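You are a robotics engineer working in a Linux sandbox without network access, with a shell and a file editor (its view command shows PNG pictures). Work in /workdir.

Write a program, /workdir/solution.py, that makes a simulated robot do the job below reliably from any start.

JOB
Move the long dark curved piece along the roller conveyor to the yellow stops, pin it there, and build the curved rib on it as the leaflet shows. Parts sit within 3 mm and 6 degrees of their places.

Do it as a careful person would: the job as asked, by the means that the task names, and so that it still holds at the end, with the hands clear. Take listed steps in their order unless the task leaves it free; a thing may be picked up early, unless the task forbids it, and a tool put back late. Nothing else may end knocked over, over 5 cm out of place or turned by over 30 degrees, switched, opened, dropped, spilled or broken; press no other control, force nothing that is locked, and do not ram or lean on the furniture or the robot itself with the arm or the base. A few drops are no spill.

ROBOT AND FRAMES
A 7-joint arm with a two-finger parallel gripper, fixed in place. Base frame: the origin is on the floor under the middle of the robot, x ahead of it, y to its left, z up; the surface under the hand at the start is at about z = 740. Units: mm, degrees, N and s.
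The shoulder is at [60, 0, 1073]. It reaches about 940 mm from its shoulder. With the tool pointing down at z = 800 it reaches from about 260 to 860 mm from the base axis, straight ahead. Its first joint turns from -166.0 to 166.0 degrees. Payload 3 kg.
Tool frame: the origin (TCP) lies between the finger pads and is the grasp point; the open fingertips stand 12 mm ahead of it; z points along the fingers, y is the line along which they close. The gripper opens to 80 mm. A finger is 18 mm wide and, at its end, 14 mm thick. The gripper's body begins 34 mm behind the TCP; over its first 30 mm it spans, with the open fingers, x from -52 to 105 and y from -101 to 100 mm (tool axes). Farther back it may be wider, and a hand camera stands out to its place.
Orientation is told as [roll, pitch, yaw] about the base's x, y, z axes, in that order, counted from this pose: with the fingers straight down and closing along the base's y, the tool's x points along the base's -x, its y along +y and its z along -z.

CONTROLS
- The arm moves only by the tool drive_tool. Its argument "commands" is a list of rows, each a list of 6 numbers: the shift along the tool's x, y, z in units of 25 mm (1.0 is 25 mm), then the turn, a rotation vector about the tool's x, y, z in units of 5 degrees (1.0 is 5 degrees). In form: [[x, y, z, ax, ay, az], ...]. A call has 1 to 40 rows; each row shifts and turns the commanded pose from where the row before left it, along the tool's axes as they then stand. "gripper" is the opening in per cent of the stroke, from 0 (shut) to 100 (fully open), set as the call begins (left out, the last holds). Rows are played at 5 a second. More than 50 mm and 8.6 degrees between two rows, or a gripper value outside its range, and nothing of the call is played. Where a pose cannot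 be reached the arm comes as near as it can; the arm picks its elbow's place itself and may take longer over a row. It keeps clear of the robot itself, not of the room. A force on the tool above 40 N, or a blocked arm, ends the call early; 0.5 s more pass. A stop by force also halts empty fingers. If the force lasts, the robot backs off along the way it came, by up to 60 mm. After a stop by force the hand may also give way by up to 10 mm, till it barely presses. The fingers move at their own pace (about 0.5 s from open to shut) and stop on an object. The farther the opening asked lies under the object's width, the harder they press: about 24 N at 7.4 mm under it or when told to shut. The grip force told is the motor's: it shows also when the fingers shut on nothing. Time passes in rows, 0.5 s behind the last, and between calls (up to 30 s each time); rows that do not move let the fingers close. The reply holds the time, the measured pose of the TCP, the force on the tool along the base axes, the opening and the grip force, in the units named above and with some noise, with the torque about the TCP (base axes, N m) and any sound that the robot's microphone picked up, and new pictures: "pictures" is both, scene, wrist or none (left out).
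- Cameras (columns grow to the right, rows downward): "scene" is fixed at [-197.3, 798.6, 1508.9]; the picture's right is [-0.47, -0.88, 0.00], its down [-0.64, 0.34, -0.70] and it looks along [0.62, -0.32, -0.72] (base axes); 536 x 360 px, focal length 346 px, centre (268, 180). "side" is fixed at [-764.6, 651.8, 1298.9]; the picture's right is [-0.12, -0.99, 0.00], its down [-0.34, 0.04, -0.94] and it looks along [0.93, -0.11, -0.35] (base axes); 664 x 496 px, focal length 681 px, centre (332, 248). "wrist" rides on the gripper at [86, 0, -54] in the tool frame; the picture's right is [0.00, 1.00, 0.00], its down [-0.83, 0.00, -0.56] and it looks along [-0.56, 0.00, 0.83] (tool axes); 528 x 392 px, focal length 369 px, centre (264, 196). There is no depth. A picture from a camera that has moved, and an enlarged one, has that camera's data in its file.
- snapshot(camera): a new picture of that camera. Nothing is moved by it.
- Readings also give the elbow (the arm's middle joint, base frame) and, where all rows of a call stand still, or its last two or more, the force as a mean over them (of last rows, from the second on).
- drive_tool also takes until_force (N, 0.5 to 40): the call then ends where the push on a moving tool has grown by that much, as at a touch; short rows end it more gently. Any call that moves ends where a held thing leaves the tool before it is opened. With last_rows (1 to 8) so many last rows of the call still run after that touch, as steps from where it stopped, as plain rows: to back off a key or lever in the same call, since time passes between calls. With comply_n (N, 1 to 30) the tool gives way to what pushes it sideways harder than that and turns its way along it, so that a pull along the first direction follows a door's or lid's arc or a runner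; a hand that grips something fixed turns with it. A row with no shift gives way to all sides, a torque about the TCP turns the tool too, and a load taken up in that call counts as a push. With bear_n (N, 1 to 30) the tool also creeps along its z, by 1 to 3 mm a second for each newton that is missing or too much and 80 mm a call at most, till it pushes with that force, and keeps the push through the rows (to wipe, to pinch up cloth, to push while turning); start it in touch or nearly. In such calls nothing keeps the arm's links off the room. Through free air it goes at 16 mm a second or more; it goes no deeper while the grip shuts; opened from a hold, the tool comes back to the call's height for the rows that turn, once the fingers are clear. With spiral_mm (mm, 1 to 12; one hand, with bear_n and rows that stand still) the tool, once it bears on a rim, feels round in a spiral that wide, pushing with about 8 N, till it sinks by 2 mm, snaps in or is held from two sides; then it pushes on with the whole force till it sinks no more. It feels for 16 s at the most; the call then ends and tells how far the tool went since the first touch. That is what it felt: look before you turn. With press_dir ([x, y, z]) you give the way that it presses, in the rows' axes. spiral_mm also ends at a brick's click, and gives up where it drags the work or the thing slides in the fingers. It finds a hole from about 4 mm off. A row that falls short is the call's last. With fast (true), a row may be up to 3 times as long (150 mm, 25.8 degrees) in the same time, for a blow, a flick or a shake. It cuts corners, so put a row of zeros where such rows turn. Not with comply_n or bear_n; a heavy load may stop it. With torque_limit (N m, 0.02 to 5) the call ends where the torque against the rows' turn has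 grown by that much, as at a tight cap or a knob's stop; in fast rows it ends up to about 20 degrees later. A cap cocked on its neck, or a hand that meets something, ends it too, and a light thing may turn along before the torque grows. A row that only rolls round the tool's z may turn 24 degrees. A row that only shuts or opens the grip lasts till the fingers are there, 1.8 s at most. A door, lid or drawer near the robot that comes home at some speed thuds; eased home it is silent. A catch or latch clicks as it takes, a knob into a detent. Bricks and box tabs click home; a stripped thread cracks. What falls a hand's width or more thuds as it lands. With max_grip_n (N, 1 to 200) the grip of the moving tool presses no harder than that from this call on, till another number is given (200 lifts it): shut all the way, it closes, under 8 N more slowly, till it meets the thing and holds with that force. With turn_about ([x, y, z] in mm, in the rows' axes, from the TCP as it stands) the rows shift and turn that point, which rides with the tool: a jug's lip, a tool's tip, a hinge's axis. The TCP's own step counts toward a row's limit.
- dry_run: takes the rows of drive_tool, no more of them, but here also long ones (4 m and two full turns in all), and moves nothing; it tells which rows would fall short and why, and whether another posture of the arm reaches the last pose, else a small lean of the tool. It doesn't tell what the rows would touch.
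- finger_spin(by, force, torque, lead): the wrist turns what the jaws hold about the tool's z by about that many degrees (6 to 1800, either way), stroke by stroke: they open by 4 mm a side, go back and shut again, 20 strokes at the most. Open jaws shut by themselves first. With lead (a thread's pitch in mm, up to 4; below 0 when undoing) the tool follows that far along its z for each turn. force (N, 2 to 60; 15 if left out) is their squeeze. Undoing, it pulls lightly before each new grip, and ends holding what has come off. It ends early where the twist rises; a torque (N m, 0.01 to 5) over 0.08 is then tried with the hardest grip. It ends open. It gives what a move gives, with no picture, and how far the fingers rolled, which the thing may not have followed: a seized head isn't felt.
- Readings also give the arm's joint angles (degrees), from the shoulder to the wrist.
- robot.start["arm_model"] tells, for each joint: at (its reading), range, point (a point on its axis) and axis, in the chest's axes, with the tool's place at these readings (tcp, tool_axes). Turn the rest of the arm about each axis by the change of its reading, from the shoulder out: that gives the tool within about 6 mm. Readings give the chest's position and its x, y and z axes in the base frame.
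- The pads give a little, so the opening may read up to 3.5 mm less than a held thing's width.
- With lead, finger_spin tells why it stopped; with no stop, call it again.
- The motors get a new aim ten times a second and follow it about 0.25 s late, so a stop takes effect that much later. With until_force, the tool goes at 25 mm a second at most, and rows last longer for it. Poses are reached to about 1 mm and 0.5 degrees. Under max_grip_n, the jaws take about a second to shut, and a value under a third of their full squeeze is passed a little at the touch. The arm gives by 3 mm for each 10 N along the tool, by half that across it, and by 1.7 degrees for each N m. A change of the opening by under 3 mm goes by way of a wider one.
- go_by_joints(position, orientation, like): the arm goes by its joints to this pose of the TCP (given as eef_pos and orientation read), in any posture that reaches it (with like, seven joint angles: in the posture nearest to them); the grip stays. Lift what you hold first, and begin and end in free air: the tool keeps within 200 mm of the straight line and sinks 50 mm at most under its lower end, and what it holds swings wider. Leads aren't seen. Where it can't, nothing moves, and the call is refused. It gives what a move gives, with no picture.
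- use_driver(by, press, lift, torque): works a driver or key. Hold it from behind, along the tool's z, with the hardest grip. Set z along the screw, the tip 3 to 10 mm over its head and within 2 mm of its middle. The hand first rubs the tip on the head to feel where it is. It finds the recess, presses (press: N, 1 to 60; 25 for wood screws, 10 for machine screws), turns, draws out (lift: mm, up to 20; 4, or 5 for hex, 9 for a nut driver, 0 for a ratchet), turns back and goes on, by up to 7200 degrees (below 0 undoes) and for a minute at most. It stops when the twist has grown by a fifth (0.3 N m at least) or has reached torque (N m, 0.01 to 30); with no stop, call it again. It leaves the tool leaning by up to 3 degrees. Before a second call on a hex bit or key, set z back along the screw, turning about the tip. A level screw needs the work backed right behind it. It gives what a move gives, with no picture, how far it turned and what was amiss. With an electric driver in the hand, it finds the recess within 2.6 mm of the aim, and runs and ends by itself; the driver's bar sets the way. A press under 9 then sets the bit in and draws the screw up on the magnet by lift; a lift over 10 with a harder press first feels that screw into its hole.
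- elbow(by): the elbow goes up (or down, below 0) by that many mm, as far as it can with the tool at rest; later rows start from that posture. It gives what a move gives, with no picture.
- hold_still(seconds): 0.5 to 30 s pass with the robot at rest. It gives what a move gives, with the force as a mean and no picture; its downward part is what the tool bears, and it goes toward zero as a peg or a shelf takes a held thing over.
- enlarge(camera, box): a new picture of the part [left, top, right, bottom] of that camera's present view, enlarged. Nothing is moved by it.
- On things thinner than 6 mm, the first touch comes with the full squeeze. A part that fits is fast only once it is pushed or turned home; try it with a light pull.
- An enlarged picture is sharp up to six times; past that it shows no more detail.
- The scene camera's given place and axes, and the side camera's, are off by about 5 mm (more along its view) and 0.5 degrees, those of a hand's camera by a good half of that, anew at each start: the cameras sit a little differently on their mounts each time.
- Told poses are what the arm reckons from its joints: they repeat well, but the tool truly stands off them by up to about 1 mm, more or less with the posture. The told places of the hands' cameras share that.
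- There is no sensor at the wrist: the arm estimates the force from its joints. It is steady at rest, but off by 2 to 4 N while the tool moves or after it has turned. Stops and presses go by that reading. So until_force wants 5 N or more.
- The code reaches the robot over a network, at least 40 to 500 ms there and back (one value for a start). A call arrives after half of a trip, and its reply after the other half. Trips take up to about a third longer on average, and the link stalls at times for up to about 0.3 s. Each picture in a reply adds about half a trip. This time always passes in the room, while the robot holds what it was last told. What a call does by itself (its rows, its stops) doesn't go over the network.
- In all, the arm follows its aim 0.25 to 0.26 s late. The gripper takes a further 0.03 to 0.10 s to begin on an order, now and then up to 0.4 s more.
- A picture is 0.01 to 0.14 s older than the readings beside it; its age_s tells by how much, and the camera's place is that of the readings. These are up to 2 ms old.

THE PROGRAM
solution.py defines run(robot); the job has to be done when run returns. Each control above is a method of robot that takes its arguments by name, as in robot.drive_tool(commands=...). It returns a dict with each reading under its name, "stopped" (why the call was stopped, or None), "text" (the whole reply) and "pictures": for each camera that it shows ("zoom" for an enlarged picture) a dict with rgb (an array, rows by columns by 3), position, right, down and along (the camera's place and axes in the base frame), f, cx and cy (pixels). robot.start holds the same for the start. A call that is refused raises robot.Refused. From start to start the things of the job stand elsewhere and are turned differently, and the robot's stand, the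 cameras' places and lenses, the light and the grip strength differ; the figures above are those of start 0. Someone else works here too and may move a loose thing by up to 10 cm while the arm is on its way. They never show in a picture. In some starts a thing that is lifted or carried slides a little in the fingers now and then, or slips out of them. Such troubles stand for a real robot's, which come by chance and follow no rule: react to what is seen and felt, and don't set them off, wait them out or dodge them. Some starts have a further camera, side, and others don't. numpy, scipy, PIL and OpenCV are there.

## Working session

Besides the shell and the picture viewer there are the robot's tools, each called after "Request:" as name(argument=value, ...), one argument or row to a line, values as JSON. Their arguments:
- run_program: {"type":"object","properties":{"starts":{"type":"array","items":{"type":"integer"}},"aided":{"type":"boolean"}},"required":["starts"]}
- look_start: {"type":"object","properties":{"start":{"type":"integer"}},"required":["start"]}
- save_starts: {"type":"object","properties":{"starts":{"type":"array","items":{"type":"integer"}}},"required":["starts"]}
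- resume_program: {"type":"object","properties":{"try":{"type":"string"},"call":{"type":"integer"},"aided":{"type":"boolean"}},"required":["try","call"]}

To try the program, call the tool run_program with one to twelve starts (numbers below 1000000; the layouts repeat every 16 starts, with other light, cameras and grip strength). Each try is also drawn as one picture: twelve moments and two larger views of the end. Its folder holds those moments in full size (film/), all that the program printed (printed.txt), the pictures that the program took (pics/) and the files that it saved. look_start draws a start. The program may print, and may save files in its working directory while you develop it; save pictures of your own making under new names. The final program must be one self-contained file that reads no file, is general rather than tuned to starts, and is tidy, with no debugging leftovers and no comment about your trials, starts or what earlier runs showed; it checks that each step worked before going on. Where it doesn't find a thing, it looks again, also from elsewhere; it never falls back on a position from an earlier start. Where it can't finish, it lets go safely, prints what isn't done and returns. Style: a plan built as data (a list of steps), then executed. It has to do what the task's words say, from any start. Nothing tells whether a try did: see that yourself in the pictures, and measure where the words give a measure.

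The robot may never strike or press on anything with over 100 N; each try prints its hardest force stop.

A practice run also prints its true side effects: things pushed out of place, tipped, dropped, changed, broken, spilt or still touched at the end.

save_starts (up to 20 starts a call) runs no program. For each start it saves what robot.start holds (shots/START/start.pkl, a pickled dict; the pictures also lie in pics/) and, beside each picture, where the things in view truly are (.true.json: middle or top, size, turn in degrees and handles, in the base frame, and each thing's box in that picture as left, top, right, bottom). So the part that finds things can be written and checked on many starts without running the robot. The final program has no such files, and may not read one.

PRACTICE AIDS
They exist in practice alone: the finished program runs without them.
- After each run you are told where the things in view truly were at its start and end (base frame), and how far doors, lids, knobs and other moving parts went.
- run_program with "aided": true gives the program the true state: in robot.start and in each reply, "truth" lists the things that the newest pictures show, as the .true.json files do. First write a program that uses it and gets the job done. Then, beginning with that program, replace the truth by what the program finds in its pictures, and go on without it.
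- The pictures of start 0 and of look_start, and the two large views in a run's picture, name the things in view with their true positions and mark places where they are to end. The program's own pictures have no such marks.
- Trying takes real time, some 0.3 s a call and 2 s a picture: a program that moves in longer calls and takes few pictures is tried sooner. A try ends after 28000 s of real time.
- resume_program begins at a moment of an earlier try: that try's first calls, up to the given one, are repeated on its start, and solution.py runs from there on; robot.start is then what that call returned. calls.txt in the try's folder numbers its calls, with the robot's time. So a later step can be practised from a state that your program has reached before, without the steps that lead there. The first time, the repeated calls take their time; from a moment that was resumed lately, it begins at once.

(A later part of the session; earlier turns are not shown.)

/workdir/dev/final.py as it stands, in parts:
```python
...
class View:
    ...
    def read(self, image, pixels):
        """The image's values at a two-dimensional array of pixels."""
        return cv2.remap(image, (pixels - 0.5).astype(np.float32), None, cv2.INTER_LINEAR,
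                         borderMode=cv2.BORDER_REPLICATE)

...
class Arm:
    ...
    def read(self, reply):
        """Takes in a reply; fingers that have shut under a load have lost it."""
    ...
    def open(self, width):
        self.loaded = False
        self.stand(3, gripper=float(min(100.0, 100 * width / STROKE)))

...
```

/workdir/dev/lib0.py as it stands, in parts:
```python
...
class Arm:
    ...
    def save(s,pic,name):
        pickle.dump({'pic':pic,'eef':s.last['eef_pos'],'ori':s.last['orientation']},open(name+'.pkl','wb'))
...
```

Request:
run_program(
  starts=[66,67,68,69,70,71,72,73,74,75,76,77],
  aided=false,
)

```text
start 66: the program ran to its end; ended at 493 s after 273 calls; force stops 0; side effects: none; picture: runs/054_start66/film.png
truly, at the start (base frame, mm): long dark curved piece middle [292.0, 695.0, 792.0], turned -45.0 degrees; short curved strip middle [148.0, 591.0, 756.0], turned -42.0 degrees; web plate middle [298.0, 466.0, 771.0], turned 45.0 degrees; web plate middle [330.0, 433.0, 771.0], turned 45.0 degrees; web plate middle [363.0, 401.0, 771.0], turned 45.0 degrees; web plate middle [395.0, 368.0, 771.0], turned 45.0 degrees; fixing lug middle [455.0, 308.0, 764.0], turned 45.0 degrees; lifting eye middle [488.0, 276.0, 773.0], turned 45.0 degrees; fixing lug middle [520.0, 243.0, 764.0], turned 45.0 degrees; locating pin middle [348.0, 301.0, 764.0], turned 148.0 degrees; locating pin middle [461.0, 368.0, 764.0], turned -176.0 degrees
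truly, at the end (base frame, mm): long dark curved piece middle [605.0, 399.0, 792.0], turned -45.0 degrees; short curved strip middle [611.0, 405.0, 840.0], turned -45.0 degrees; web plate middle [677.0, 336.0, 816.0], turned 33.0 degrees; web plate middle [638.0, 387.0, 816.0], turned 41.0 degrees; web plate middle [593.0, 432.0, 816.0], turned 49.0 degrees; web plate middle [542.0, 470.0, 816.0], turned 57.0 degrees; fixing lug middle [568.0, 452.0, 857.0], turned 143.0 degrees; lifting eye middle [616.0, 410.0, 866.0], turned 135.0 degrees; fixing lug middle [659.0, 362.0, 857.0], turned 127.0 degrees; locating pin middle [705.0, 284.0, 800.0], turned 117.0 degrees; locating pin middle [489.0, 500.0, 800.0], turned -168.0 degrees; conveyor roller middle [449.0, 555.0, 776.0], turned to 1441.2 degrees (shut 0.0, open 360.0); conveyor roller middle [421.0, 583.0, 776.0], turned to 762.8 degrees (shut 0.0, open 360.0); conveyor roller middle [392.0, 612.0, 776.0], turned to 744.7 degrees (shut 0.0, open 360.0)
truly, parts that move: conveyor roller turns from 0 (shut) to 360 (open) degrees: 0 at the start, 0 to 1441.2 on the way, 1441.2 at the end; conveyor roller turns from 0 (shut) to 360 (open) degrees: 0 at the start, -0.7 to 762.8 on the way, 762.8 at the end; conveyor roller turns from 0 (shut) to 360 (open) degrees: 0 at the start, -0.4 to 744.7 on the way, 744.7 at the end; conveyor roller turns from 0 (shut) to 360 (open) degrees: 0 at the start, 0 to 0 on the way, 0 at the end; conveyor roller turns from 0 (shut) to 360 (open) degrees: -0 at the start, -0.4 to 782.6 on the way, 782.6 at the end; conveyor roller turns from 0 (shut) to 360 (open) degrees: -0 at the start, -0 to 286.8 on the way, 286.8 at the end; conveyor roller turns from 0 (shut) to 360 (open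) degrees: -0 at the start, -0 to -0 on the way, -0 at the end; conveyor roller turns from 0 (shut) to 360 (open) degrees: -0 at the start, -0 to 446.4 on the way, 446.4 at the end
The rib is built.

start 67: the program ran to its end; ended at 514 s after 289 calls; force stops 0; side effects: none; picture: runs/054_start67/film.png
truly, at the start (base frame, mm): long dark curved piece middle [292.0, 695.0, 792.0], turned -45.0 degrees; short curved strip middle [165.0, 616.0, 756.0], turned -53.0 degrees; web plate middle [298.0, 466.0, 771.0], turned 45.0 degrees; web plate middle [330.0, 433.0, 771.0], turned 45.0 degrees; web plate middle [363.0, 401.0, 771.0], turned 45.0 degrees; web plate middle [395.0, 368.0, 771.0], turned 45.0 degrees; fixing lug middle [455.0, 308.0, 764.0], turned 45.0 degrees; lifting eye middle [488.0, 276.0, 773.0], turned 45.0 degrees; fixing lug middle [520.0, 243.0, 764.0], turned 45.0 degrees; locating pin middle [510.0, 186.0, 764.0], turned 52.0 degrees; locating pin middle [537.0, 115.0, 764.0], turned 35.0 degrees; conveyor roller middle [393.0, 612.0, 776.0], turned to 0.0 degrees (shut 0.0, open 360.0); conveyor roller middle [364.0, 640.0, 776.0], turned to -0.0 degrees (shut 0.0, open 360.0); conveyor roller middle [421.0, 583.0, 776.0], turned to 0.0 degrees (shut 0.0, open 360.0); conveyor roller middle [336.0, 668.0, 776.0], turned to -0.0 degrees (shut 0.0, open 360.0); conveyor roller middle [449.0, 555.0, 776.0], turned to 0.0 degrees (shut 0.0, open 360.0)
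truly, at the end (base frame, mm): long dark curved piece middle [605.0, 400.0, 792.0], turned -45.0 degrees; short curved strip middle [612.0, 407.0, 840.0], turned -45.0 degrees; web plate middle [676.0, 337.0, 816.0], turned 33.0 degrees; web plate middle [638.0, 388.0, 816.0], turned 41.0 degrees; web plate middle [593.0, 434.0, 816.0], turned 49.0 degrees; web plate middle [542.0, 472.0, 816.0], turned 57.0 degrees; fixing lug middle [569.0, 454.0, 857.0], turned 143.0 degrees; lifting eye middle [617.0, 412.0, 866.0], turned 135.0 degrees; fixing lug middle [659.0, 363.0, 857.0], turned 127.0 degrees; locating pin middle [705.0, 284.0, 800.0], turned 45.0 degrees; locating pin middle [489.0, 500.0, 800.0], turned 82.0 degrees; conveyor roller middle [449.0, 555.0, 776.0], turned to 1427.0 degrees (shut 0.0, open 360.0); conveyor roller middle [421.0, 583.0, 776.0], turned to 690.0 degrees (shut 0.0, open 360.0); conveyor roller middle [393.0, 612.0, 776.0], turned to 722.6 degrees (shut 0.0, open 360.0); curved rib leaflet middle [608.0, 726.0, 873.0], turned -43.0 degrees
truly, parts that move: conveyor roller turns from 0 (shut) to 360 (open) degrees: 0 at the start, 0 to 722.6 on the way, 722.6 at the end; conveyor roller turns from 0 (shut) to 360 (open) degrees: -0 at the start, -0 to 761.8 on the way, 761.8 at the end; conveyor roller turns from 0 (shut) to 360 (open) degrees: 0 at the start, 0 to 690 on the way, 690 at the end; conveyor roller turns from 0 (shut) to 360 (open) degrees: -0 at the start, -0.7 to 765.2 on the way, 765.2 at the end; conveyor roller turns from 0 (shut) to 360 (open) degrees: 0 at the start, 0 to 1427 on the way, 1427 at the end; conveyor roller turns from 0 (shut) to 360 (open) degrees: 0 at the start, 0 to 1427 on the way, 1427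 at the end; conveyor roller turns from 0 (shut) to 360 (open) degrees: -0 at the start, -0 to 274.1 on the way, 274.1 at the end; conveyor roller turns from 0 (shut) to 360 (open) degrees: -0 at the start, -0 to 118.1 on the way, 118.1 at the end
check the rib: the long curved piece is not in its seat
The rib is built.

start 68: the program ran to its end; ended at 471 s after 262 calls; force stops 0; side effects: none; picture: runs/054_start68/film.png
truly, at the start (base frame, mm): long dark curved piece middle [292.0, 695.0, 792.0], turned -45.0 degrees; short curved strip middle [119.0, 632.0, 756.0], turned -34.0 degrees; web plate middle [298.0, 466.0, 771.0], turned 45.0 degrees; web plate middle [330.0, 433.0, 771.0], turned 45.0 degrees; web plate middle [363.0, 401.0, 771.0], turned 45.0 degrees; web plate middle [395.0, 368.0, 771.0], turned 45.0 degrees; fixing lug middle [455.0, 308.0, 764.0], turned 45.0 degrees; lifting eye middle [488.0, 276.0, 773.0], turned 45.0 degrees; fixing lug middle [520.0, 243.0, 764.0], turned 45.0 degrees; locating pin middle [629.0, 182.0, 764.0], turned 129.0 degrees; locating pin middle [711.0, 182.0, 764.0], turned -32.0 degrees; conveyor roller middle [449.0, 555.0, 776.0], turned to 0.0 degrees (shut 0.0, open 360.0); conveyor roller middle [421.0, 583.0, 776.0], turned to 0.0 degrees (shut 0.0, open 360.0); conveyor roller middle [393.0, 612.0, 776.0], turned to 0.0 degrees (shut 0.0, open 360.0); conveyor roller middle [364.0, 640.0, 776.0], turned to -0.0 degrees (shut 0.0, open 360.0)
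truly, at the end (base frame, mm): long dark curved piece middle [605.0, 399.0, 792.0], turned -45.0 degrees; short curved strip middle [611.0, 405.0, 840.0], turned -45.0 degrees; web plate middle [677.0, 336.0, 816.0], turned 33.0 degrees; web plate middle [638.0, 387.0, 816.0], turned 41.0 degrees; web plate middle [593.0, 432.0, 816.0], turned 49.0 degrees; web plate middle [542.0, 470.0, 816.0], turned 57.0 degrees; fixing lug middle [568.0, 452.0, 857.0], turned 143.0 degrees; lifting eye middle [617.0, 411.0, 866.0], turned 135.0 degrees; fixing lug middle [659.0, 362.0, 857.0], turned 127.0 degrees; locating pin middle [489.0, 500.0, 800.0], turned 164.0 degrees; locating pin middle [705.0, 284.0, 800.0], turned -52.0 degrees; conveyor roller middle [449.0, 555.0, 776.0], turned to 1449.0 degrees (shut 0.0, open 360.0); conveyor roller middle [421.0, 583.0, 776.0], turned to 745.0 degrees (shut 0.0, open 360.0); curved rib leaflet middle [631.0, 690.0, 873.0], turned -45.0 degrees; conveyor roller middle [393.0, 612.0, 776.0], turned to 722.6 degrees (shut 0.0, open 360.0)
truly, parts that move: conveyor roller turns from 0 (shut) to 360 (open) degrees: 0 at the start, 0 to 1449 on the way, 1449 at the end; conveyor roller turns from 0 (shut) to 360 (open) degrees: 0 at the start, -0.7 to 745 on the way, 745 at the end; conveyor roller turns from 0 (shut) to 360 (open) degrees: 0 at the start, -0.3 to 722.6 on the way, 722.6 at the end; conveyor roller turns from 0 (shut) to 360 (open) degrees: -0 at the start, -1.2 to 733.3 on the way, 733.3 at the end; conveyor roller turns from 0 (shut) to 360 (open) degrees: 0 at the start, 0 to 1449 on the way, 1449 at the end; conveyor roller turns from 0 (shut) to 360 (open) degrees: -0 at the start, -0 to 284.9 on the way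, 284.9 at the end; conveyor roller turns from 0 (shut) to 360 (open) degrees: -0 at the start, -0 to 121.5 on the way, 121.5 at the end; conveyor roller turns from 0 (shut) to 360 (open) degrees: -0 at the start, -0 to 444.3 on the way, 444.3 at the end
The rib is built.

start 69: the program ran to its end; ended at 544 s after 270 calls; force stops 0; side effects: none; picture: runs/054_start69/film.png
truly, at the start (base frame, mm): long dark curved piece middle [363.0, 624.0, 792.0], turned -45.0 degrees; short curved strip middle [261.0, 525.0, 756.0], turned -47.0 degrees; web plate middle [368.0, 395.0, 771.0], turned 45.0 degrees; web plate middle [401.0, 363.0, 771.0], turned 45.0 degrees; web plate middle [433.0, 330.0, 771.0], turned 45.0 degrees; web plate middle [466.0, 298.0, 771.0], turned 45.0 degrees; fixing lug middle [526.0, 238.0, 764.0], turned 45.0 degrees; lifting eye middle [559.0, 205.0, 773.0], turned 45.0 degrees; fixing lug middle [591.0, 173.0, 764.0], turned 45.0 degrees; locating pin middle [422.0, 231.0, 764.0], turned -94.0 degrees; locating pin middle [565.0, 325.0, 768.0], turned 176.0 degrees
truly, at the end (base frame, mm): long dark curved piece middle [676.0, 329.0, 792.0], turned -45.0 degrees; short curved strip middle [683.0, 335.0, 840.0], turned -45.0 degrees; web plate middle [748.0, 266.0, 816.0], turned 33.0 degrees; web plate middle [709.0, 317.0, 816.0], turned 41.0 degrees; web plate middle [664.0, 362.0, 816.0], turned 49.0 degrees; web plate middle [613.0, 400.0, 816.0], turned -123.0 degrees; fixing lug middle [730.0, 292.0, 857.0], turned 127.0 degrees; lifting eye middle [688.0, 341.0, 866.0], turned 135.0 degrees; fixing lug middle [640.0, 382.0, 857.0], turned 143.0 degrees; locating pin middle [776.0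, 213.0, 800.0], turned -110.0 degrees; locating pin middle [560.0, 429.0, 800.0], turned -164.0 degrees; conveyor roller middle [520.0, 484.0, 776.0], turned to 1443.9 degrees (shut 0.0, open 360.0); conveyor roller middle [491.0, 513.0, 776.0], turned to 702.4 degrees (shut 0.0, open 360.0); conveyor roller middle [463.0, 541.0, 776.0], turned to 712.9 degrees (shut 0.0, open 360.0); curved rib leaflet middle [682.0, 644.0, 873.0], turned -48.0 degrees
truly, parts that move: conveyor roller turns from 0 (shut) to 360 (open) degrees: 0 at the start, 0 to 1443.9 on the way, 1443.9 at the end; conveyor roller turns from 0 (shut) to 360 (open) degrees: 0 at the start, -0.9 to 702.4 on the way, 702.4 at the end; conveyor roller turns from 0 (shut) to 360 (open) degrees: 0 at the start, -0.5 to 712.9 on the way, 712.9 at the end; conveyor roller turns from 0 (shut) to 360 (open) degrees: 0 at the start, 0 to 0 on the way, 0 at the end; conveyor roller turns from 0 (shut) to 360 (open) degrees: -0 at the start, -0.8 to 748.2 on the way, 748.2 at the end; conveyor roller turns from 0 (shut) to 360 (open) degrees: -0 at the start, -0 to -0 on the way, -0 at the end; conveyor roller turns from 0 (shut) to 360 (open) degrees: -0 at the start, -0 to -0 on the way, -0 at the end; conveyor roller turns from 0 (shut) to 360 (open) degrees: 0 at the start, 0 to 0 on the way, 0 at the end
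The rib is built.

start 70: the program ran to its end; ended at 781 s after 519 calls; force stops 0; side effects: none; picture: runs/054_start70/film.png
truly, at the start (base frame, mm): long dark curved piece middle [327.0, 660.0, 792.0], turned -45.0 degrees; short curved strip middle [178.0, 515.0, 750.0], turned -46.0 degrees; web plate middle [333.0, 431.0, 771.0], turned 45.0 degrees; web plate middle [366.0, 398.0, 771.0], turned 45.0 degrees; web plate middle [398.0, 366.0, 771.0], turned 45.0 degrees; web plate middle [431.0, 333.0, 771.0], turned 45.0 degrees; fixing lug middle [491.0, 273.0, 764.0], turned 45.0 degrees; lifting eye middle [523.0, 240.0, 773.0], turned 45.0 degrees; fixing lug middle [556.0, 208.0, 764.0], turned 45.0 degrees; locating pin middle [513.0, 360.0, 764.0], turned 45.0 degrees; locating pin middle [455.0, 220.0, 764.0], turned -13.0 degrees; conveyor roller middle [484.0, 520.0, 776.0], turned to 0.0 degrees (shut 0.0, open 360.0); conveyor roller middle [456.0, 548.0, 776.0], turned to 0.0 degrees (shut 0.0, open 360.0); conveyor roller middle [428.0, 576.0, 776.0], turned to 0.0 degrees (shut 0.0, open 360.0); conveyor roller middle [400.0, 605.0, 776.0], turned to -0.0 degrees (shut 0.0, open 360.0); conveyor roller middle [371.0, 633.0, 776.0], turned to -0.0 degrees (shut 0.0, open 360.0)
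truly, at the end (base frame, mm): long dark curved piece middle [640.0, 363.0, 792.0], turned -45.0 degrees; short curved strip middle [647.0, 370.0, 840.0], turned -45.0 degrees; web plate middle [712.0, 300.0, 816.0], turned 33.0 degrees; web plate middle [673.0, 351.0, 816.0], turned 41.0 degrees; web plate middle [628.0, 396.0, 816.0], turned 49.0 degrees; web plate middle [577.0, 435.0, 816.0], turned 57.0 degrees; fixing lug middle [694.0, 327.0, 857.0], turned 127.0 degrees; lifting eye middle [652.0, 375.0, 866.0], turned 135.0 degrees; fixing lug middle [604.0, 417.0, 857.0], turned -37.0 degrees; locating pin middle [740.0, 248.0, 800.0], turned 30.0 degrees; locating pin middle [524.0, 464.0, 800.0], turned -87.0 degrees; conveyor roller middle [484.0, 520.0, 776.0], turned to 1451.6 degrees (shut 0.0, open 360.0); conveyor roller middle [456.0, 548.0, 776.0], turned to 727.4 degrees (shut 0.0, open 360.0); curved rib leaflet middle [725.0, 664.0, 873.0], turned -50.0 degrees; conveyor roller middle [428.0, 576.0, 776.0], turned to 728.7 degrees (shut 0.0, open 360.0)
truly, parts that move: conveyor roller turns from 0 (shut) to 360 (open) degrees: 0 at the start, 0 to 1451.6 on the way, 1451.6 at the end; conveyor roller turns from 0 (shut) to 360 (open) degrees: 0 at the start, -0.2 to 727.4 on the way, 727.4 at the end; conveyor roller turns from 0 (shut) to 360 (open) degrees: 0 at the start, 0 to 728.7 on the way, 728.7 at the end; conveyor roller turns from 0 (shut) to 360 (open) degrees: -0 at the start, -0.2 to 774.9 on the way, 774.9 at the end; conveyor roller turns from 0 (shut) to 360 (open) degrees: -0 at the start, -1 to 795.6 on the way, 795.6 at the end; conveyor roller turns from 0 (shut) to 360 (open) degrees: 0 at the start, 0 to 1451.6 on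 the way, 1451.6 at the end; conveyor roller turns from 0 (shut) to 360 (open) degrees: -0 at the start, -0 to 288.1 on the way, 288.1 at the end; conveyor roller turns from 0 (shut) to 360 (open) degrees: -0 at the start, -0 to 122.5 on the way, 122.5 at the end
pin 2: the part has slipped out of the hand
pin 2: the fingers did not close on the locating pin
lug 1: the arm did not arrive (blocked or out of reach)
The rib is built.

start 71: the program ran to its end; ended at 596 s after 274 calls; force stops 0; side effects: none; picture: runs/054_start71/film.png
truly, at the start (base frame, mm): long dark curved piece middle [257.0, 730.0, 792.0], turned -45.0 degrees; short curved strip middle [94.0, 604.0, 753.0], turned -37.0 degrees; web plate middle [262.0, 501.0, 771.0], turned 45.0 degrees; web plate middle [295.0, 469.0, 771.0], turned 45.0 degrees; web plate middle [327.0, 436.0, 771.0], turned 45.0 degrees; web plate middle [360.0, 404.0, 771.0], turned 45.0 degrees; fixing lug middle [420.0, 344.0, 764.0], turned 45.0 degrees; lifting eye middle [453.0, 311.0, 773.0], turned 45.0 degrees; fixing lug middle [485.0, 278.0, 764.0], turned 45.0 degrees; locating pin middle [668.0, 163.0, 764.0], turned 81.0 degrees; locating pin middle [409.0, 274.0, 764.0], turned 149.0 degrees; conveyor roller middle [414.0, 590.0, 776.0], turned to 0.0 degrees (shut 0.0, open 360.0); conveyor roller middle [386.0, 619.0, 776.0], turned to 0.0 degrees (shut 0.0, open 360.0); conveyor roller middle [357.0, 647.0, 776.0], turned to 0.0 degrees (shut 0.0, open 360.0)
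truly, at the end (base frame, mm): long dark curved piece middle [569.0, 435.0, 792.0], turned -45.0 degrees; short curved strip middle [576.0, 441.0, 840.0], turned -45.0 degrees; web plate middle [641.0, 372.0, 816.0], turned 33.0 degrees; web plate middle [603.0, 423.0, 816.0], turned 41.0 degrees; web plate middle [558.0, 468.0, 816.0], turned 49.0 degrees; web plate middle [507.0, 507.0, 816.0], turned 57.0 degrees; fixing lug middle [534.0, 488.0, 857.0], turned 143.0 degrees; lifting eye middle [582.0, 447.0, 866.0], turned 135.0 degrees; fixing lug middle [624.0, 398.0, 857.0], turned 127.0 degrees; locating pin middle [454.0, 535.0, 800.0], turned 81.0 degrees; locating pin middle [670.0, 319.0, 800.0], turned 90.0 degrees; conveyor roller middle [414.0, 590.0, 776.0], turned to 1468.3 degrees (shut 0.0, open 360.0); conveyor roller middle [386.0, 619.0, 776.0], turned to 795.4 degrees (shut 0.0, open 360.0); conveyor roller middle [357.0, 647.0, 776.0], turned to 748.0 degrees (shut 0.0, open 360.0)
truly, parts that move: conveyor roller turns from 0 (shut) to 360 (open) degrees: 0 at the start, 0 to 1468.3 on the way, 1468.3 at the end; conveyor roller turns from 0 (shut) to 360 (open) degrees: 0 at the start, 0 to 795.4 on the way, 795.4 at the end; conveyor roller turns from 0 (shut) to 360 (open) degrees: 0 at the start, 0 to 748 on the way, 748 at the end; conveyor roller turns from 0 (shut) to 360 (open) degrees: 0 at the start, 0 to 0 on the way, 0 at the end; conveyor roller turns from 0 (shut) to 360 (open) degrees: -0 at the start, -0.4 to 766.3 on the way, 766.3 at the end; conveyor roller turns from 0 (shut) to 360 (open) degrees: -0 at the start, -0.9 to 762.1 on the way, 762.1 at the end; conveyor roller turns from 0 (shut) to 360 (open) degrees: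 -0 at the start, -0 to 283.4 on the way, 283.4 at the end; conveyor roller turns from 0 (shut) to 360 (open) degrees: -0 at the start, -0 to -0 on the way, -0 at the end
The rib is built.

start 72: the program ran to its end; ended at 459 s after 266 calls; force stops 0; side effects: none; picture: runs/054_start72/film.png
truly, at the start (base frame, mm): long dark curved piece middle [327.0, 801.0, 792.0], turned -45.0 degrees; short curved strip middle [178.0, 665.0, 753.0], turned -55.0 degrees; web plate middle [333.0, 572.0, 771.0], turned 45.0 degrees; web plate middle [366.0, 540.0, 771.0], turned 45.0 degrees; web plate middle [398.0, 507.0, 771.0], turned 45.0 degrees; web plate middle [431.0, 474.0, 771.0], turned 45.0 degrees; fixing lug middle [491.0, 414.0, 764.0], turned 45.0 degrees; lifting eye middle [523.0, 382.0, 773.0], turned 45.0 degrees; fixing lug middle [556.0, 349.0, 764.0], turned 45.0 degrees; locating pin middle [498.0, 295.0, 764.0], turned 90.0 degrees; locating pin middle [617.0, 186.0, 764.0], turned 93.0 degrees
truly, at the end (base frame, mm): long dark curved piece middle [639.0, 506.0, 792.0], turned -45.0 degrees; short curved strip middle [646.0, 512.0, 840.0], turned -45.0 degrees; web plate middle [712.0, 443.0, 816.0], turned 33.0 degrees; web plate middle [673.0, 494.0, 816.0], turned 41.0 degrees; web plate middle [628.0, 539.0, 816.0], turned 49.0 degrees; web plate middle [576.0, 578.0, 816.0], turned 57.0 degrees; fixing lug middle [603.0, 559.0, 857.0], turned 143.0 degrees; lifting eye middle [651.0, 518.0, 866.0], turned 135.0 degrees; fixing lug middle [694.0, 469.0, 857.0], turned 127.0 degrees; locating pin middle [524.0, 606.0, 800.0], turned 110.0 degrees; locating pin middle [740.0, 390.0, 800.0], turned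 104.0 degrees; conveyor roller middle [484.0, 661.0, 776.0], turned to 1520.4 degrees (shut 0.0, open 360.0); conveyor roller middle [456.0, 689.0, 776.0], turned to 854.7 degrees (shut 0.0, open 360.0); curved rib leaflet middle [716.0, 791.0, 873.0], turned -46.0 degrees; conveyor roller middle [428.0, 718.0, 776.0], turned to 808.3 degrees (shut 0.0, open 360.0)
truly, parts that move: conveyor roller turns from 0 (shut) to 360 (open) degrees: 0 at the start, 0 to 1520.4 on the way, 1520.4 at the end; conveyor roller turns from 0 (shut) to 360 (open) degrees: 0 at the start, -0.1 to 854.7 on the way, 854.7 at the end; conveyor roller turns from 0 (shut) to 360 (open) degrees: 0 at the start, -0.7 to 808.3 on the way, 808.3 at the end; conveyor roller turns from 0 (shut) to 360 (open) degrees: 0 at the start, 0 to 0 on the way, 0 at the end; conveyor roller turns from 0 (shut) to 360 (open) degrees: -0 at the start, -2.2 to 791 on the way, 791 at the end; conveyor roller turns from 0 (shut) to 360 (open) degrees: -0 at the start, -1.8 to 746.8 on the way, 746.8 at the end; conveyor roller turns from 0 (shut) to 360 (open) degrees: -0 at the start, -0 to -0 on the way, -0 at the end; conveyor roller turns from 0 (shut) to 360 (open) degrees: -0 at the start, -0 to 363.9 on the way, 363.9 at the end
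The rib is built.

start 73: the program ran to its end; ended at 528 s after 288 calls; force stops 0; side effects: none; picture: runs/054_start73/film.png
truly, at the start (base frame, mm): long dark curved piece middle [433.0, 695.0, 792.0], turned -45.0 degrees; short curved strip middle [311.0, 634.0, 756.0], turned -39.0 degrees; web plate middle [439.0, 466.0, 771.0], turned 45.0 degrees; web plate middle [472.0, 433.0, 771.0], turned 45.0 degrees; web plate middle [504.0, 401.0, 771.0], turned 45.0 degrees; web plate middle [537.0, 368.0, 771.0], turned 45.0 degrees; fixing lug middle [597.0, 308.0, 764.0], turned 45.0 degrees; lifting eye middle [629.0, 276.0, 773.0], turned 45.0 degrees; fixing lug middle [662.0, 243.0, 764.0], turned 45.0 degrees; locating pin middle [585.0, 447.0, 768.0], turned -127.0 degrees; locating pin middle [701.0, 92.0, 764.0], turned -97.0 degrees; conveyor roller middle [590.0, 555.0, 776.0], turned to 0.0 degrees (shut 0.0, open 360.0); conveyor roller middle [562.0, 583.0, 776.0], turned to 0.0 degrees (shut 0.0, open 360.0)
truly, at the end (base frame, mm): long dark curved piece middle [746.0, 399.0, 792.0], turned -45.0 degrees; short curved strip middle [753.0, 406.0, 840.0], turned -45.0 degrees; web plate middle [683.0, 471.0, 816.0], turned -123.0 degrees; web plate middle [734.0, 432.0, 816.0], turned 49.0 degrees; web plate middle [780.0, 387.0, 816.0], turned 41.0 degrees; web plate middle [818.0, 336.0, 816.0], turned 33.0 degrees; fixing lug middle [800.0, 363.0, 857.0], turned -53.0 degrees; lifting eye middle [758.0, 411.0, 866.0], turned 135.0 degrees; fixing lug middle [710.0, 452.0, 857.0], turned 143.0 degrees; locating pin middle [630.0, 500.0, 800.0], turned -107.0 degrees; locating pin middle [847.0, 284.0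, 800.0], turned -102.0 degrees; conveyor roller middle [590.0, 555.0, 776.0], turned to 1546.4 degrees (shut 0.0, open 360.0); conveyor roller middle [562.0, 583.0, 776.0], turned to 776.6 degrees (shut 0.0, open 360.0); conveyor roller middle [534.0, 612.0, 776.0], turned to 727.4 degrees (shut 0.0, open 360.0); curved rib leaflet middle [853.0, 709.0, 873.0], turned -46.0 degrees
truly, parts that move: conveyor roller turns from 0 (shut) to 360 (open) degrees: 0 at the start, 0 to 1546.4 on the way, 1546.4 at the end; conveyor roller turns from 0 (shut) to 360 (open) degrees: 0 at the start, -1.1 to 776.6 on the way, 776.6 at the end; conveyor roller turns from 0 (shut) to 360 (open) degrees: 0 at the start, -1 to 727.4 on the way, 727.4 at the end; conveyor roller turns from 0 (shut) to 360 (open) degrees: 0 at the start, 0 to 0 on the way, 0 at the end; conveyor roller turns from 0 (shut) to 360 (open) degrees: -0 at the start, -0.2 to 762.9 on the way, 762.9 at the end; conveyor roller turns from 0 (shut) to 360 (open) degrees: -0 at the start, -0 to 795.3 on the way, 795.3 at the end; conveyor roller turns from 0 (shut) to 360 (open) degrees: -0 at the start, -0 to 275.5 on the way, 275.5 at the end; conveyor roller turns from 0 (shut) to 360 (open) degrees: -0 at the start, -0 to -0 on the way, -0 at the end
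The rib is built.

start 74: the program ran to its end; ended at 718 s after 366 calls; force stops 0; side effects: none; picture: runs/054_start74/film.png
truly, at the start (base frame, mm): long dark curved piece middle [363.0, 766.0, 792.0], turned -45.0 degrees; short curved strip middle [206.0, 706.0, 756.0], turned -54.0 degrees; web plate middle [369.0, 537.0, 771.0], turned 45.0 degrees; web plate middle [401.0, 504.0, 771.0], turned 45.0 degrees; web plate middle [434.0, 472.0, 771.0], turned 45.0 degrees; web plate middle [466.0, 439.0, 771.0], turned 45.0 degrees; fixing lug middle [526.0, 379.0, 764.0], turned 45.0 degrees; lifting eye middle [559.0, 346.0, 773.0], turned 45.0 degrees; fixing lug middle [591.0, 314.0, 764.0], turned 45.0 degrees; locating pin middle [515.0, 297.0, 764.0], turned -111.0 degrees; locating pin middle [696.0, 155.0, 764.0], turned -85.0 degrees; conveyor roller middle [520.0, 626.0, 776.0], turned to 0.0 degrees (shut 0.0, open 360.0); conveyor roller middle [492.0, 654.0, 776.0], turned to 0.0 degrees (shut 0.0, open 360.0); conveyor roller middle [463.0, 682.0, 776.0], turned to 0.0 degrees (shut 0.0, open 360.0); conveyor roller middle [435.0, 711.0, 776.0], turned to -0.0 degrees (shut 0.0, open 360.0); conveyor roller middle [407.0, 739.0, 776.0], turned to -0.0 degrees (shut 0.0, open 360.0)
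truly, at the end (base frame, mm): long dark curved piece middle [667.0, 460.0, 792.0], turned -50.0 degrees; short curved strip middle [206.0, 706.0, 756.0], turned -54.0 degrees; web plate middle [328.0, 483.0, 743.0], turned -45.0 degrees; web plate middle [617.0, 258.0, 745.0], turned -54.0 degrees; web plate middle [542.0, 272.0, 743.0], turned -44.0 degrees; web plate middle [466.0, 439.0, 771.0], turned 45.0 degrees; fixing lug middle [526.0, 379.0, 764.0], turned 45.0 degrees; lifting eye middle [559.0, 346.0, 773.0], turned 45.0 degrees; fixing lug middle [591.0, 314.0, 764.0], turned 45.0 degrees; locating pin middle [560.0, 571.0, 800.0], turned -119.0 degrees; locating pin middle [757.0, 332.0, 812.0], turned -67.0 degrees; conveyor roller middle [322.0, 824.0, 776.0], turned to 445.3 degrees (shut 0.0, open 360.0); conveyor roller middle [294.0, 852.0, 776.0], turned to 287.9 degrees (shut 0.0, open 360.0); conveyor roller middle [350.0, 795.0, 776.0], turned to 611.9 degrees (shut 0.0, open 360.0); conveyor roller middle [265.0, 880.0, 776.0], turned to 127.4 degrees (shut 0.0, open 360.0); conveyor roller middle [378.0, 767.0, 776.0], turned to 795.9 degrees (shut 0.0, open 360.0)
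truly, parts that move: conveyor roller turns from 0 (shut) to 360 (open) degrees: 0 at the start, 0 to 1038.1 on the way, 1038.1 at the end; conveyor roller turns from 0 (shut) to 360 (open) degrees: 0 at the start, 0 to 1205.5 on the way, 1205.5 at the end; conveyor roller turns from 0 (shut) to 360 (open) degrees: 0 at the start, 0 to 1205.6 on the way, 1205.6 at the end; conveyor roller turns from 0 (shut) to 360 (open) degrees: -0 at the start, -0 to 1095.8 on the way, 1095.8 at the end; conveyor roller turns from 0 (shut) to 360 (open) degrees: -0 at the start, -0.1 to 957.3 on the way, 957.3 at the end; conveyor roller turns from 0 (shut) to 360 (open) degrees: 0 at the start, 0 to 1038.1 on the way, 1038.1 at the end; conveyor roller turns from 0 (shut) to 360 (open) degrees: -0 at the start, -0 to 287.9 on the way, 287.9 at the end; conveyor roller turns from 0 (shut) to 360 (open) degrees: -0 at the start, -0 to 445.3 on the way, 445.3 at the end
web 1: the part has slipped out of the hand
web 1: the part has slipped out of the hand
web 1: the long curved piece is not where it should be
long piece onto the plate: the long piece cannot be gripped as it lies
long piece onto the plate: the long piece cannot be gripped as it lies
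long piece onto the plate: the long piece cannot be gripped as it lies
long piece onto the plate: the long piece cannot be gripped as it lies
long piece onto the plate: the long piece cannot be gripped as it lies
long piece onto the plate: the long piece cannot be gripped as it lies
long piece onto the plate: the long piece cannot be gripped as it lies
Not done: long piece onto the plate, long piece to the stops, web 1, web 2, web 3, web 4, check the pins and webs, short strip, lug 1, lug 2, lifting eye, check the rib

start 75: the program ran to its end; ended at 975 s after 571 calls; force stops 0; side effects: none; picture: runs/054_start75/film.png
truly, at the start (base frame, mm): long dark curved piece middle [292.0, 695.0, 792.0], turned -45.0 degrees; short curved strip middle [140.0, 552.0, 751.0], turned -57.0 degrees; web plate middle [298.0, 466.0, 771.0], turned 45.0 degrees; web plate middle [330.0, 433.0, 771.0], turned 45.0 degrees; web plate middle [363.0, 401.0, 771.0], turned 45.0 degrees; web plate middle [395.0, 368.0, 771.0], turned 45.0 degrees; fixing lug middle [455.0, 308.0, 764.0], turned 45.0 degrees; lifting eye middle [488.0, 276.0, 773.0], turned 45.0 degrees; fixing lug middle [520.0, 243.0, 764.0], turned 45.0 degrees; locating pin middle [400.0, 297.0, 764.0], turned -136.0 degrees; locating pin middle [589.0, 241.0, 764.0], turned 177.0 degrees; conveyor roller middle [449.0, 555.0, 776.0], turned to 0.0 degrees (shut 0.0, open 360.0); conveyor roller middle [421.0, 583.0, 776.0], turned to 0.0 degrees (shut 0.0, open 360.0); conveyor roller middle [393.0, 612.0, 776.0], turned to 0.0 degrees (shut 0.0, open 360.0); conveyor roller middle [364.0, 640.0, 776.0], turned to -0.0 degrees (shut 0.0, open 360.0); conveyor roller middle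 [336.0, 668.0, 776.0], turned to -0.0 degrees (shut 0.0, open 360.0)
truly, at the end (base frame, mm): long dark curved piece middle [605.0, 400.0, 792.0], turned -45.0 degrees; short curved strip middle [611.0, 406.0, 840.0], turned -45.0 degrees; web plate middle [676.0, 336.0, 816.0], turned 33.0 degrees; web plate middle [638.0, 388.0, 816.0], turned 41.0 degrees; web plate middle [593.0, 433.0, 816.0], turned 49.0 degrees; web plate middle [541.0, 471.0, 816.0], turned 57.0 degrees; fixing lug middle [568.0, 453.0, 857.0], turned 143.0 degrees; lifting eye middle [616.0, 411.0, 866.0], turned 135.0 degrees; fixing lug middle [658.0, 362.0, 857.0], turned 126.0 degrees; locating pin middle [489.0, 500.0, 800.0], turned -131.0 degrees; locating pin middle [705.0, 284.0, 800.0], turned 178.0 degrees; conveyor roller middle [449.0, 555.0, 776.0], turned to 1315.7 degrees (shut 0.0, open 360.0); conveyor roller middle [421.0, 583.0, 776.0], turned to 1135.4 degrees (shut 0.0, open 360.0); conveyor roller middle [393.0, 612.0, 776.0], turned to 1201.2 degrees (shut 0.0, open 360.0)
truly, parts that move: conveyor roller turns from 0 (shut) to 360 (open) degrees: 0 at the start, 0 to 1315.7 on the way, 1315.7 at the end; conveyor roller turns from 0 (shut) to 360 (open) degrees: 0 at the start, 0 to 1135.4 on the way, 1135.4 at the end; conveyor roller turns from 0 (shut) to 360 (open) degrees: 0 at the start, 0 to 1201.2 on the way, 1201.2 at the end; conveyor roller turns from 0 (shut) to 360 (open) degrees: -0 at the start, -0 to 1083.3 on the way, 1083.3 at the end; conveyor roller turns from 0 (shut) to 360 (open) degrees: -0 at the start, -0 to 920.7 on the way, 920.7 at the end; conveyor roller turns from 0 (shut) to 360 (open) degrees: 0 at the start, 0 to 1315.7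 on the way, 1315.7 at the end; conveyor roller turns from 0 (shut) to 360 (open) degrees: -0 at the start, -0 to 289.3 on the way, 289.3 at the end; conveyor roller turns from 0 (shut) to 360 (open) degrees: -0 at the start, -0 to 126.6 on the way, 126.6 at the end
lifting eye: the lifting eye does not go in
clearing the hand: the part has slipped out of the hand
The rib is built.

start 76: the program ran to its end; ended at 575 s after 326 calls; force stops 0; side effects: none; picture: runs/054_start76/film.png
truly, at the start (base frame, mm): long dark curved piece middle [363.0, 695.0, 792.0], turned -45.0 degrees; short curved strip middle [205.0, 580.0, 754.0], turned -46.0 degrees; web plate middle [369.0, 466.0, 771.0], turned 45.0 degrees; web plate middle [401.0, 433.0, 771.0], turned 45.0 degrees; web plate middle [434.0, 401.0, 771.0], turned 45.0 degrees; web plate middle [466.0, 368.0, 771.0], turned 45.0 degrees; fixing lug middle [526.0, 308.0, 764.0], turned 45.0 degrees; lifting eye middle [559.0, 276.0, 773.0], turned 45.0 degrees; fixing lug middle [591.0, 243.0, 764.0], turned 45.0 degrees; locating pin middle [607.0, 162.0, 764.0], turned -100.0 degrees; locating pin middle [664.0, 255.0, 764.0], turned -141.0 degrees
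truly, at the end (base frame, mm): long dark curved piece middle [676.0, 399.0, 792.0], turned -45.0 degrees; short curved strip middle [682.0, 405.0, 840.0], turned -45.0 degrees; web plate middle [747.0, 335.0, 816.0], turned 33.0 degrees; web plate middle [709.0, 387.0, 816.0], turned 41.0 degrees; web plate middle [664.0, 432.0, 816.0], turned 49.0 degrees; web plate middle [613.0, 471.0, 816.0], turned 57.0 degrees; fixing lug middle [640.0, 453.0, 857.0], turned 143.0 degrees; lifting eye middle [687.0, 411.0, 866.0], turned 135.0 degrees; fixing lug middle [729.0, 362.0, 857.0], turned 126.0 degrees; locating pin middle [776.0, 283.0, 800.0], turned -97.0 degrees; locating pin middle [560.0, 500.0, 800.0], turned -122.0 degrees; conveyor roller middle [520.0, 555.0, 776.0], turned to 1513.1 degrees (shut 0.0, open 360.0); conveyor roller middle [492.0, 583.0, 776.0], turned to 636.4 degrees (shut 0.0, open 360.0); curved rib leaflet middle [772.0, 673.0, 873.0], turned -44.0 degrees; conveyor roller middle [463.0, 612.0, 776.0], turned to 670.1 degrees (shut 0.0, open 360.0)
truly, parts that move: conveyor roller turns from 0 (shut) to 360 (open) degrees: 0 at the start, 0 to 1513.1 on the way, 1513.1 at the end; conveyor roller turns from 0 (shut) to 360 (open) degrees: 0 at the start, 0 to 636.4 on the way, 636.4 at the end; conveyor roller turns from 0 (shut) to 360 (open) degrees: 0 at the start, 0 to 670.1 on the way, 670.1 at the end; conveyor roller turns from 0 (shut) to 360 (open) degrees: 0 at the start, 0 to 1513.1 on the way, 1513.1 at the end; conveyor roller turns from 0 (shut) to 360 (open) degrees: -0 at the start, -0 to 664.2 on the way, 664.2 at the end; conveyor roller turns from 0 (shut) to 360 (open) degrees: -0 at the start, -0 to 665 on the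 way, 665 at the end; conveyor roller turns from 0 (shut) to 360 (open) degrees: -0 at the start, -0 to 294.6 on the way, 294.6 at the end; conveyor roller turns from 0 (shut) to 360 (open) degrees: -0 at the start, -0 to 122.5 on the way, 122.5 at the end
short strip: the short curved strip is not where it should be
short strip: the fingers did not close on the short curved strip
The rib is built.

start 77: the program ran to its end; ended at 533 s after 340 calls; force stops 0; side effects: none; picture: runs/054_start77/film.png
truly, at the start (base frame, mm): long dark curved piece middle [398.0, 660.0, 792.0], turned -45.0 degrees; short curved strip middle [247.0, 609.0, 756.0], turned -55.0 degrees; web plate middle [404.0, 431.0, 771.0], turned 45.0 degrees; web plate middle [436.0, 398.0, 771.0], turned 45.0 degrees; web plate middle [469.0, 366.0, 771.0], turned 45.0 degrees; web plate middle [501.0, 333.0, 771.0], turned 45.0 degrees; fixing lug middle [561.0, 273.0, 764.0], turned 45.0 degrees; lifting eye middle [594.0, 240.0, 773.0], turned 45.0 degrees; fixing lug middle [626.0, 208.0, 764.0], turned 45.0 degrees; locating pin middle [758.0, 146.0, 749.0], turned -45.0 degrees; locating pin middle [490.0, 264.0, 764.0], turned 161.0 degrees
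truly, at the end (base frame, mm): long dark curved piece middle [711.0, 364.0, 792.0], turned -45.0 degrees; short curved strip middle [718.0, 371.0, 840.0], turned -45.0 degrees; web plate middle [783.0, 301.0, 816.0], turned 33.0 degrees; web plate middle [745.0, 353.0, 816.0], turned 41.0 degrees; web plate middle [700.0, 398.0, 816.0], turned 49.0 degrees; web plate middle [649.0, 436.0, 816.0], turned -123.0 degrees; fixing lug middle [766.0, 328.0, 857.0], turned 127.0 degrees; lifting eye middle [724.0, 376.0, 866.0], turned 135.0 degrees; fixing lug middle [676.0, 418.0, 857.0], turned 143.0 degrees; locating pin middle [595.0, 465.0, 800.0], turned -43.0 degrees; locating pin middle [811.0, 249.0, 800.0], turned 155.0 degrees; conveyor roller middle [555.0, 520.0, 776.0], turned to 1494.8 degrees (shut 0.0, open 360.0); conveyor roller middle [527.0, 548.0, 776.0], turned to 706.3 degrees (shut 0.0, open 360.0); curved rib leaflet middle [795.0, 661.0, 873.0], turned -49.0 degrees; conveyor roller middle [499.0, 576.0, 776.0], turned to 714.8 degrees (shut 0.0, open 360.0)
truly, parts that move: conveyor roller turns from 0 (shut) to 360 (open) degrees: 0 at the start, 0 to 1494.8 on the way, 1494.8 at the end; conveyor roller turns from 0 (shut) to 360 (open) degrees: 0 at the start, 0 to 706.3 on the way, 706.3 at the end; conveyor roller turns from 0 (shut) to 360 (open) degrees: 0 at the start, 0 to 714.8 on the way, 714.8 at the end; conveyor roller turns from 0 (shut) to 360 (open) degrees: 0 at the start, 0 to 1494.8 on the way, 1494.8 at the end; conveyor roller turns from 0 (shut) to 360 (open) degrees: -0 at the start, -0 to 767.9 on the way, 767.9 at the end; conveyor roller turns from 0 (shut) to 360 (open) degrees: -0 at the start, -0 to 774.3 on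 the way, 774.3 at the end; conveyor roller turns from 0 (shut) to 360 (open) degrees: -0 at the start, -0 to 123.9 on the way, 123.9 at the end; conveyor roller turns from 0 (shut) to 360 (open) degrees: -0 at the start, -0 to 289.8 on the way, 289.8 at the end
The rib is built.
```

View /workdir/runs/054_start74/film.png

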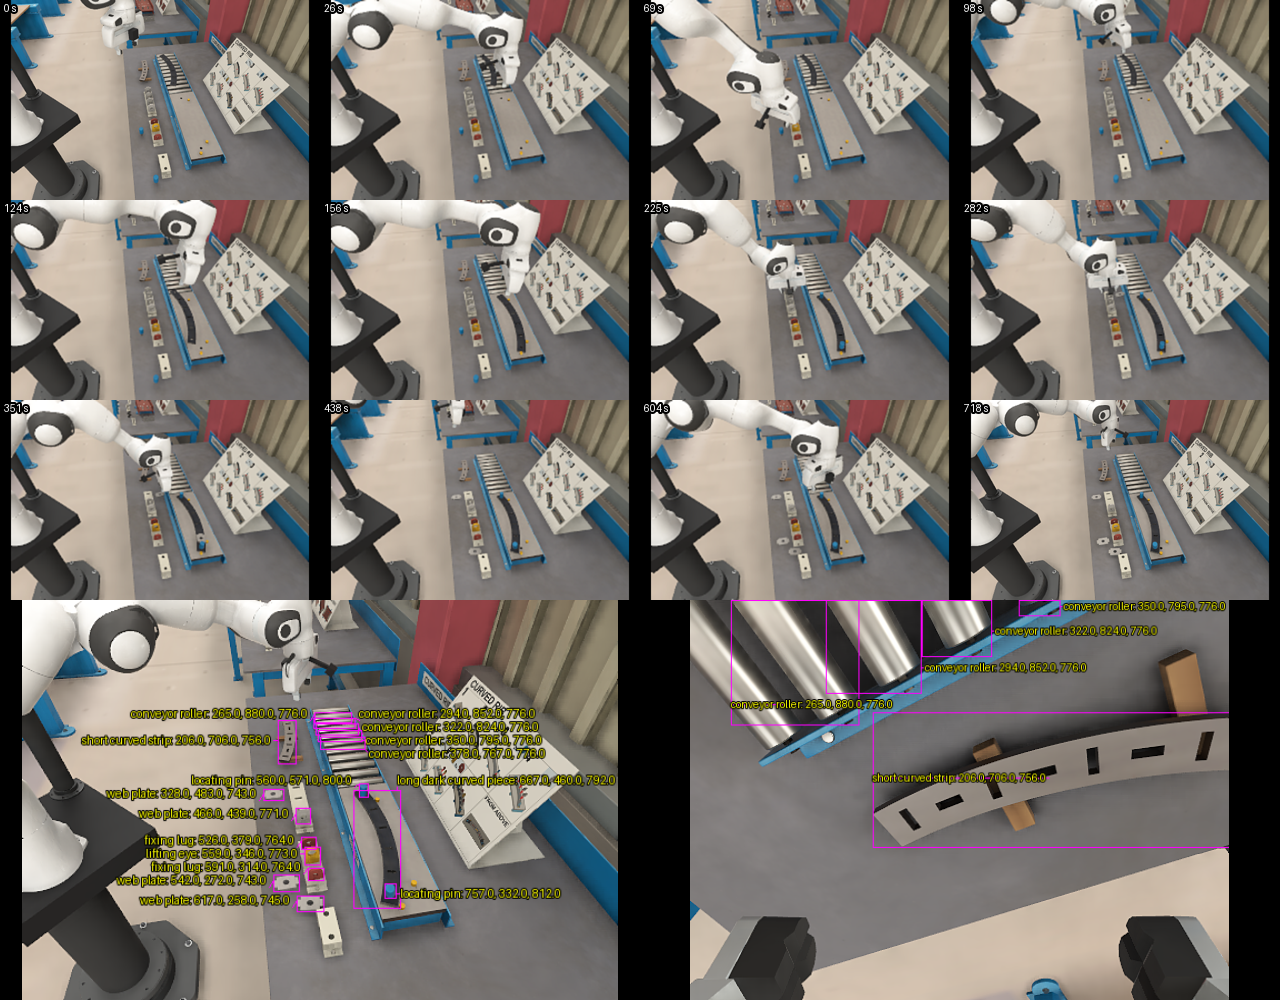

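```bash
cd /workdir/dev; mkdir -p old8; cp p*.py final.py old8/; cd /workdir/runs/054_start74; ls; ls pics | grep png | tr '\n' ' '; grep -v dry_run calls.txt | sed -n 55,200p | cut -c1-170
```

```text
calls.txt
film
film.png
pics
printed.txt
solution.py
000_scene.png 000_side.png 000_wrist.png 003_wrist.png 007_wrist.png 010_wrist.png 014_wrist.png 017_wrist.png 021_wrist.png 025_wrist.png 028_wrist.png 032_wrist.png 035_wrist.png 039_wrist.png 042_wrist.png 046_wrist.png 050_wrist.png 054_wrist.png 058_wrist.png 062_wrist.png 066_wrist.png 070_wrist.png 075_wrist.png 085_wrist.png 090_wrist.png 095_wrist.png 103_wrist.png 108_wrist.png 116_wrist.png 123_wrist.png 129_wrist.png 134_wrist.png 141_wrist.png 147_wrist.png 155_wrist.png 167_wrist.png 169_wrist.png 171_wrist.png 173_wrist.png 175_wrist.png 178_wrist.png 181_wrist.png 184_wrist.png 188_wrist.png 195_wrist.png 202_wrist.png 207_wrist.png 209_wrist.png 211_wrist.png 213_wrist.png 216_wrist.png 218_wrist.png 221_wrist.png 224_wrist.png 228_wrist.png 234_wrist.png 246_wrist.png 248_wrist.png 250_wrist.png 252_wrist.png 254_wrist.png 257_wrist.png 260_wrist.png 266_wrist.png 279_wrist.png 281_wrist.png 283_wrist.png 285_wrist.png 287_wrist.png 289_wrist.png 292_wrist.png 296_wrist.png 299_wrist.png 302_wrist.png 305_wrist.png 310_wrist.png 316_wrist.png 323_wrist.png 331_wrist.png 335_wrist.png 337_wrist.png 340_wrist.png 342_wrist.png 344_wrist.png 347_wrist.png 350_wrist.png 353_wrist.png 357_wrist.png 360_wrist.png 363_wrist.png 366_wrist.png 369_wrist.png 373_wrist.png 376_wrist.png 379_wrist.png 382_wrist.png 385_wrist.png 389_wrist.png 392_wrist.png 396_wrist.png 400_wrist.png 404_wrist.png 407_wrist.png 410_wrist.png 414_wrist.png 77 133.4 s drive_tool
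78 138.3 s drive_tool
79 139.7 s drive_tool
80 143.6 s drive_tool
81 145.6 s drive_tool
82 146.9 s drive_tool
83 147.7 s drive_tool
85 151.4 s drive_tool
86 152.8 s drive_tool
87 153.6 s drive_tool
92 157.7 s drive_tool
93 160.3 s drive_tool
94 161.1 s drive_tool
95 162.1 s drive_tool
96 167.1 s drive_tool
97 168.5 s drive_tool
98 169.7 s drive_tool
99 173.1 s drive_tool
100 173.8 s drive_tool
101 176.8 s drive_tool
102 181.1 s drive_tool
103 182.4 s drive_tool
104 183.8 s drive_tool
105 184.6 s drive_tool
107 186.0 s drive_tool
108 188.2 s drive_tool
109 189.0 s drive_tool
110 190.0 s drive_tool
111 194.8 s drive_tool
112 196.1 s drive_tool
113 197.3 s drive_tool
114 201.4 s drive_tool
115 202.2 s drive_tool
116 205.1 s drive_tool
117 209.4 s drive_tool
118 210.8 s drive_tool
119 212.2 s drive_tool
120 213.0 s drive_tool
126 216.0 s drive_tool
127 218.6 s drive_tool
128 219.3 s drive_tool
129 220.4 s drive_tool
130 225.3 s drive_tool
131 226.7 s drive_tool
132 227.9 s drive_tool
133 230.4 s drive_tool
134 232.0 s drive_tool
135 235.4 s drive_tool
136 236.3 s drive_tool
137 237.9 s drive_tool
138 238.7 s drive_tool
139 240.3 s drive_tool
140 241.1 s drive_tool
141 243.3 s drive_tool
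142 244.1 s drive_tool
143 246.1 s drive_tool
144 246.8 s drive_tool
145 249.0 s drive_tool
146 249.8 s drive_tool
147 253.0 s drive_tool
148 253.8 s drive_tool
150 258.8 s drive_tool
151 259.6 s drive_tool
153 262.5 s drive_tool
154 263.2 s drive_tool
156 267.6 s drive_tool
157 268.3 s drive_tool
162 275.5 s drive_tool
163 280.1 s drive_tool
164 280.8 s drive_tool
165 281.9 s drive_tool
166 287.6 s drive_tool
167 289.0 s drive_tool
168 290.1 s drive_tool
169 294.4 s drive_tool
170 295.7 s drive_tool
171 297.3 s drive_tool
172 301.6 s drive_tool
173 303.4 s drive_tool
174 304.2 s drive_tool
175 306.0 s drive_tool
176 306.7 s drive_tool
177 308.8 s drive_tool
178 309.5 s drive_tool
179 312.3 s drive_tool
180 313.9 s drive_tool
181 316.1 s drive_tool
182 316.8 s drive_tool
183 319.3 s drive_tool
184 320.0 s drive_tool
186 324.8 s drive_tool
187 325.6 s drive_tool
189 328.3 s drive_tool
190 329.1 s drive_tool
192 333.4 s drive_tool
193 334.2 s drive_tool
196 348.2 s drive_tool
197 351.4 s drive_tool
198 352.2 s drive_tool
199 353.2 s drive_tool
200 358.2 s drive_tool
201 359.1 s drive_tool
202 361.0 s drive_tool
203 364.0 s drive_tool
204 368.8 s drive_tool
205 370.1 s drive_tool
206 371.5 s drive_tool
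207 374.3 s drive_tool
208 375.7 s drive_tool
209 376.4 s drive_tool
210 378.2 s drive_tool
211 378.9 s drive_tool
212 381.8 s drive_tool
213 382.5 s drive_tool
214 384.6 s drive_tool
215 386.2 s drive_tool
216 388.2 s drive_tool
217 389.0 s drive_tool
218 391.4 s drive_tool
219 392.2 s drive_tool
221 396.8 s drive_tool
222 397.6 s drive_tool
226 408.6 s drive_tool
227 411.8 s drive_tool
228 412.6 s drive_tool
229 413.6 s drive_tool
230 419.0 s drive_tool
231 420.4 s drive_tool
232 426.6 s drive_tool
233 430.8 s drive_tool
234 432.1 s drive_tool
235 433.5 s drive_tool
236 438.0 s drive_tool
237 438.9 s drive_tool
238 440.3 s drive_tool
239 441.1 s drive_tool
240 442.9 s drive_tool
241 443.6 s drive_tool
242 445.8 s drive_tool
243 446.6 s drive_tool
244 448.8 s drive_tool
245 449.5 s drive_tool
246 451.7 s drive_tool
247 452.5 s drive_tool
248 454.9 s drive_tool
249 455.7 s drive_tool
```

```bash
cd /workdir/runs/054_start74; python3 - <<'EOF'
from PIL import Image, ImageDraw
import json
ns=[123,129,147,155,188,195,202,207,218,221,224,228,234,246,248,257]
W,H=528,392
im=Image.new('RGB',(4*W,4*H))
for k,n in enumerate(ns):
    p=Image.open(f'pics/{n:03d}_wrist.png').convert('RGB'); ImageDraw.Draw(p).text((5,5),str(n),fill=(255,255,0))
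    im.paste(p,(k%4*W,k//4*H))
im.save('/workdir/t.png')
print(open('pics/234_wrist.json').read()[:600])
EOF
head -5 calls.txt; ls film
```

```text
{"position": [374.2, 513.6, 859.6], "right": [-0.7721, 0.6354, -0.0028], "down": [0.524, 0.6391, 0.5631], "along": [0.3596, 0.4334, -0.8264], "f": 368.9, "cx": 264.0, "cy": 196.0, "age_s": 0.049}
1 0.1 s dry_run
2 2.3 s drive_tool
3 3.1 s drive_tool
4 3.2 s dry_run
5 6.8 s drive_tool
00_0s.png
01_26s.png
02_69s.png
03_98s.png
04_124s.png
05_156s.png
06_225s.png
07_282s.png
08_351s.png
09_438s.png
10_604s.png
11_718s.png
```

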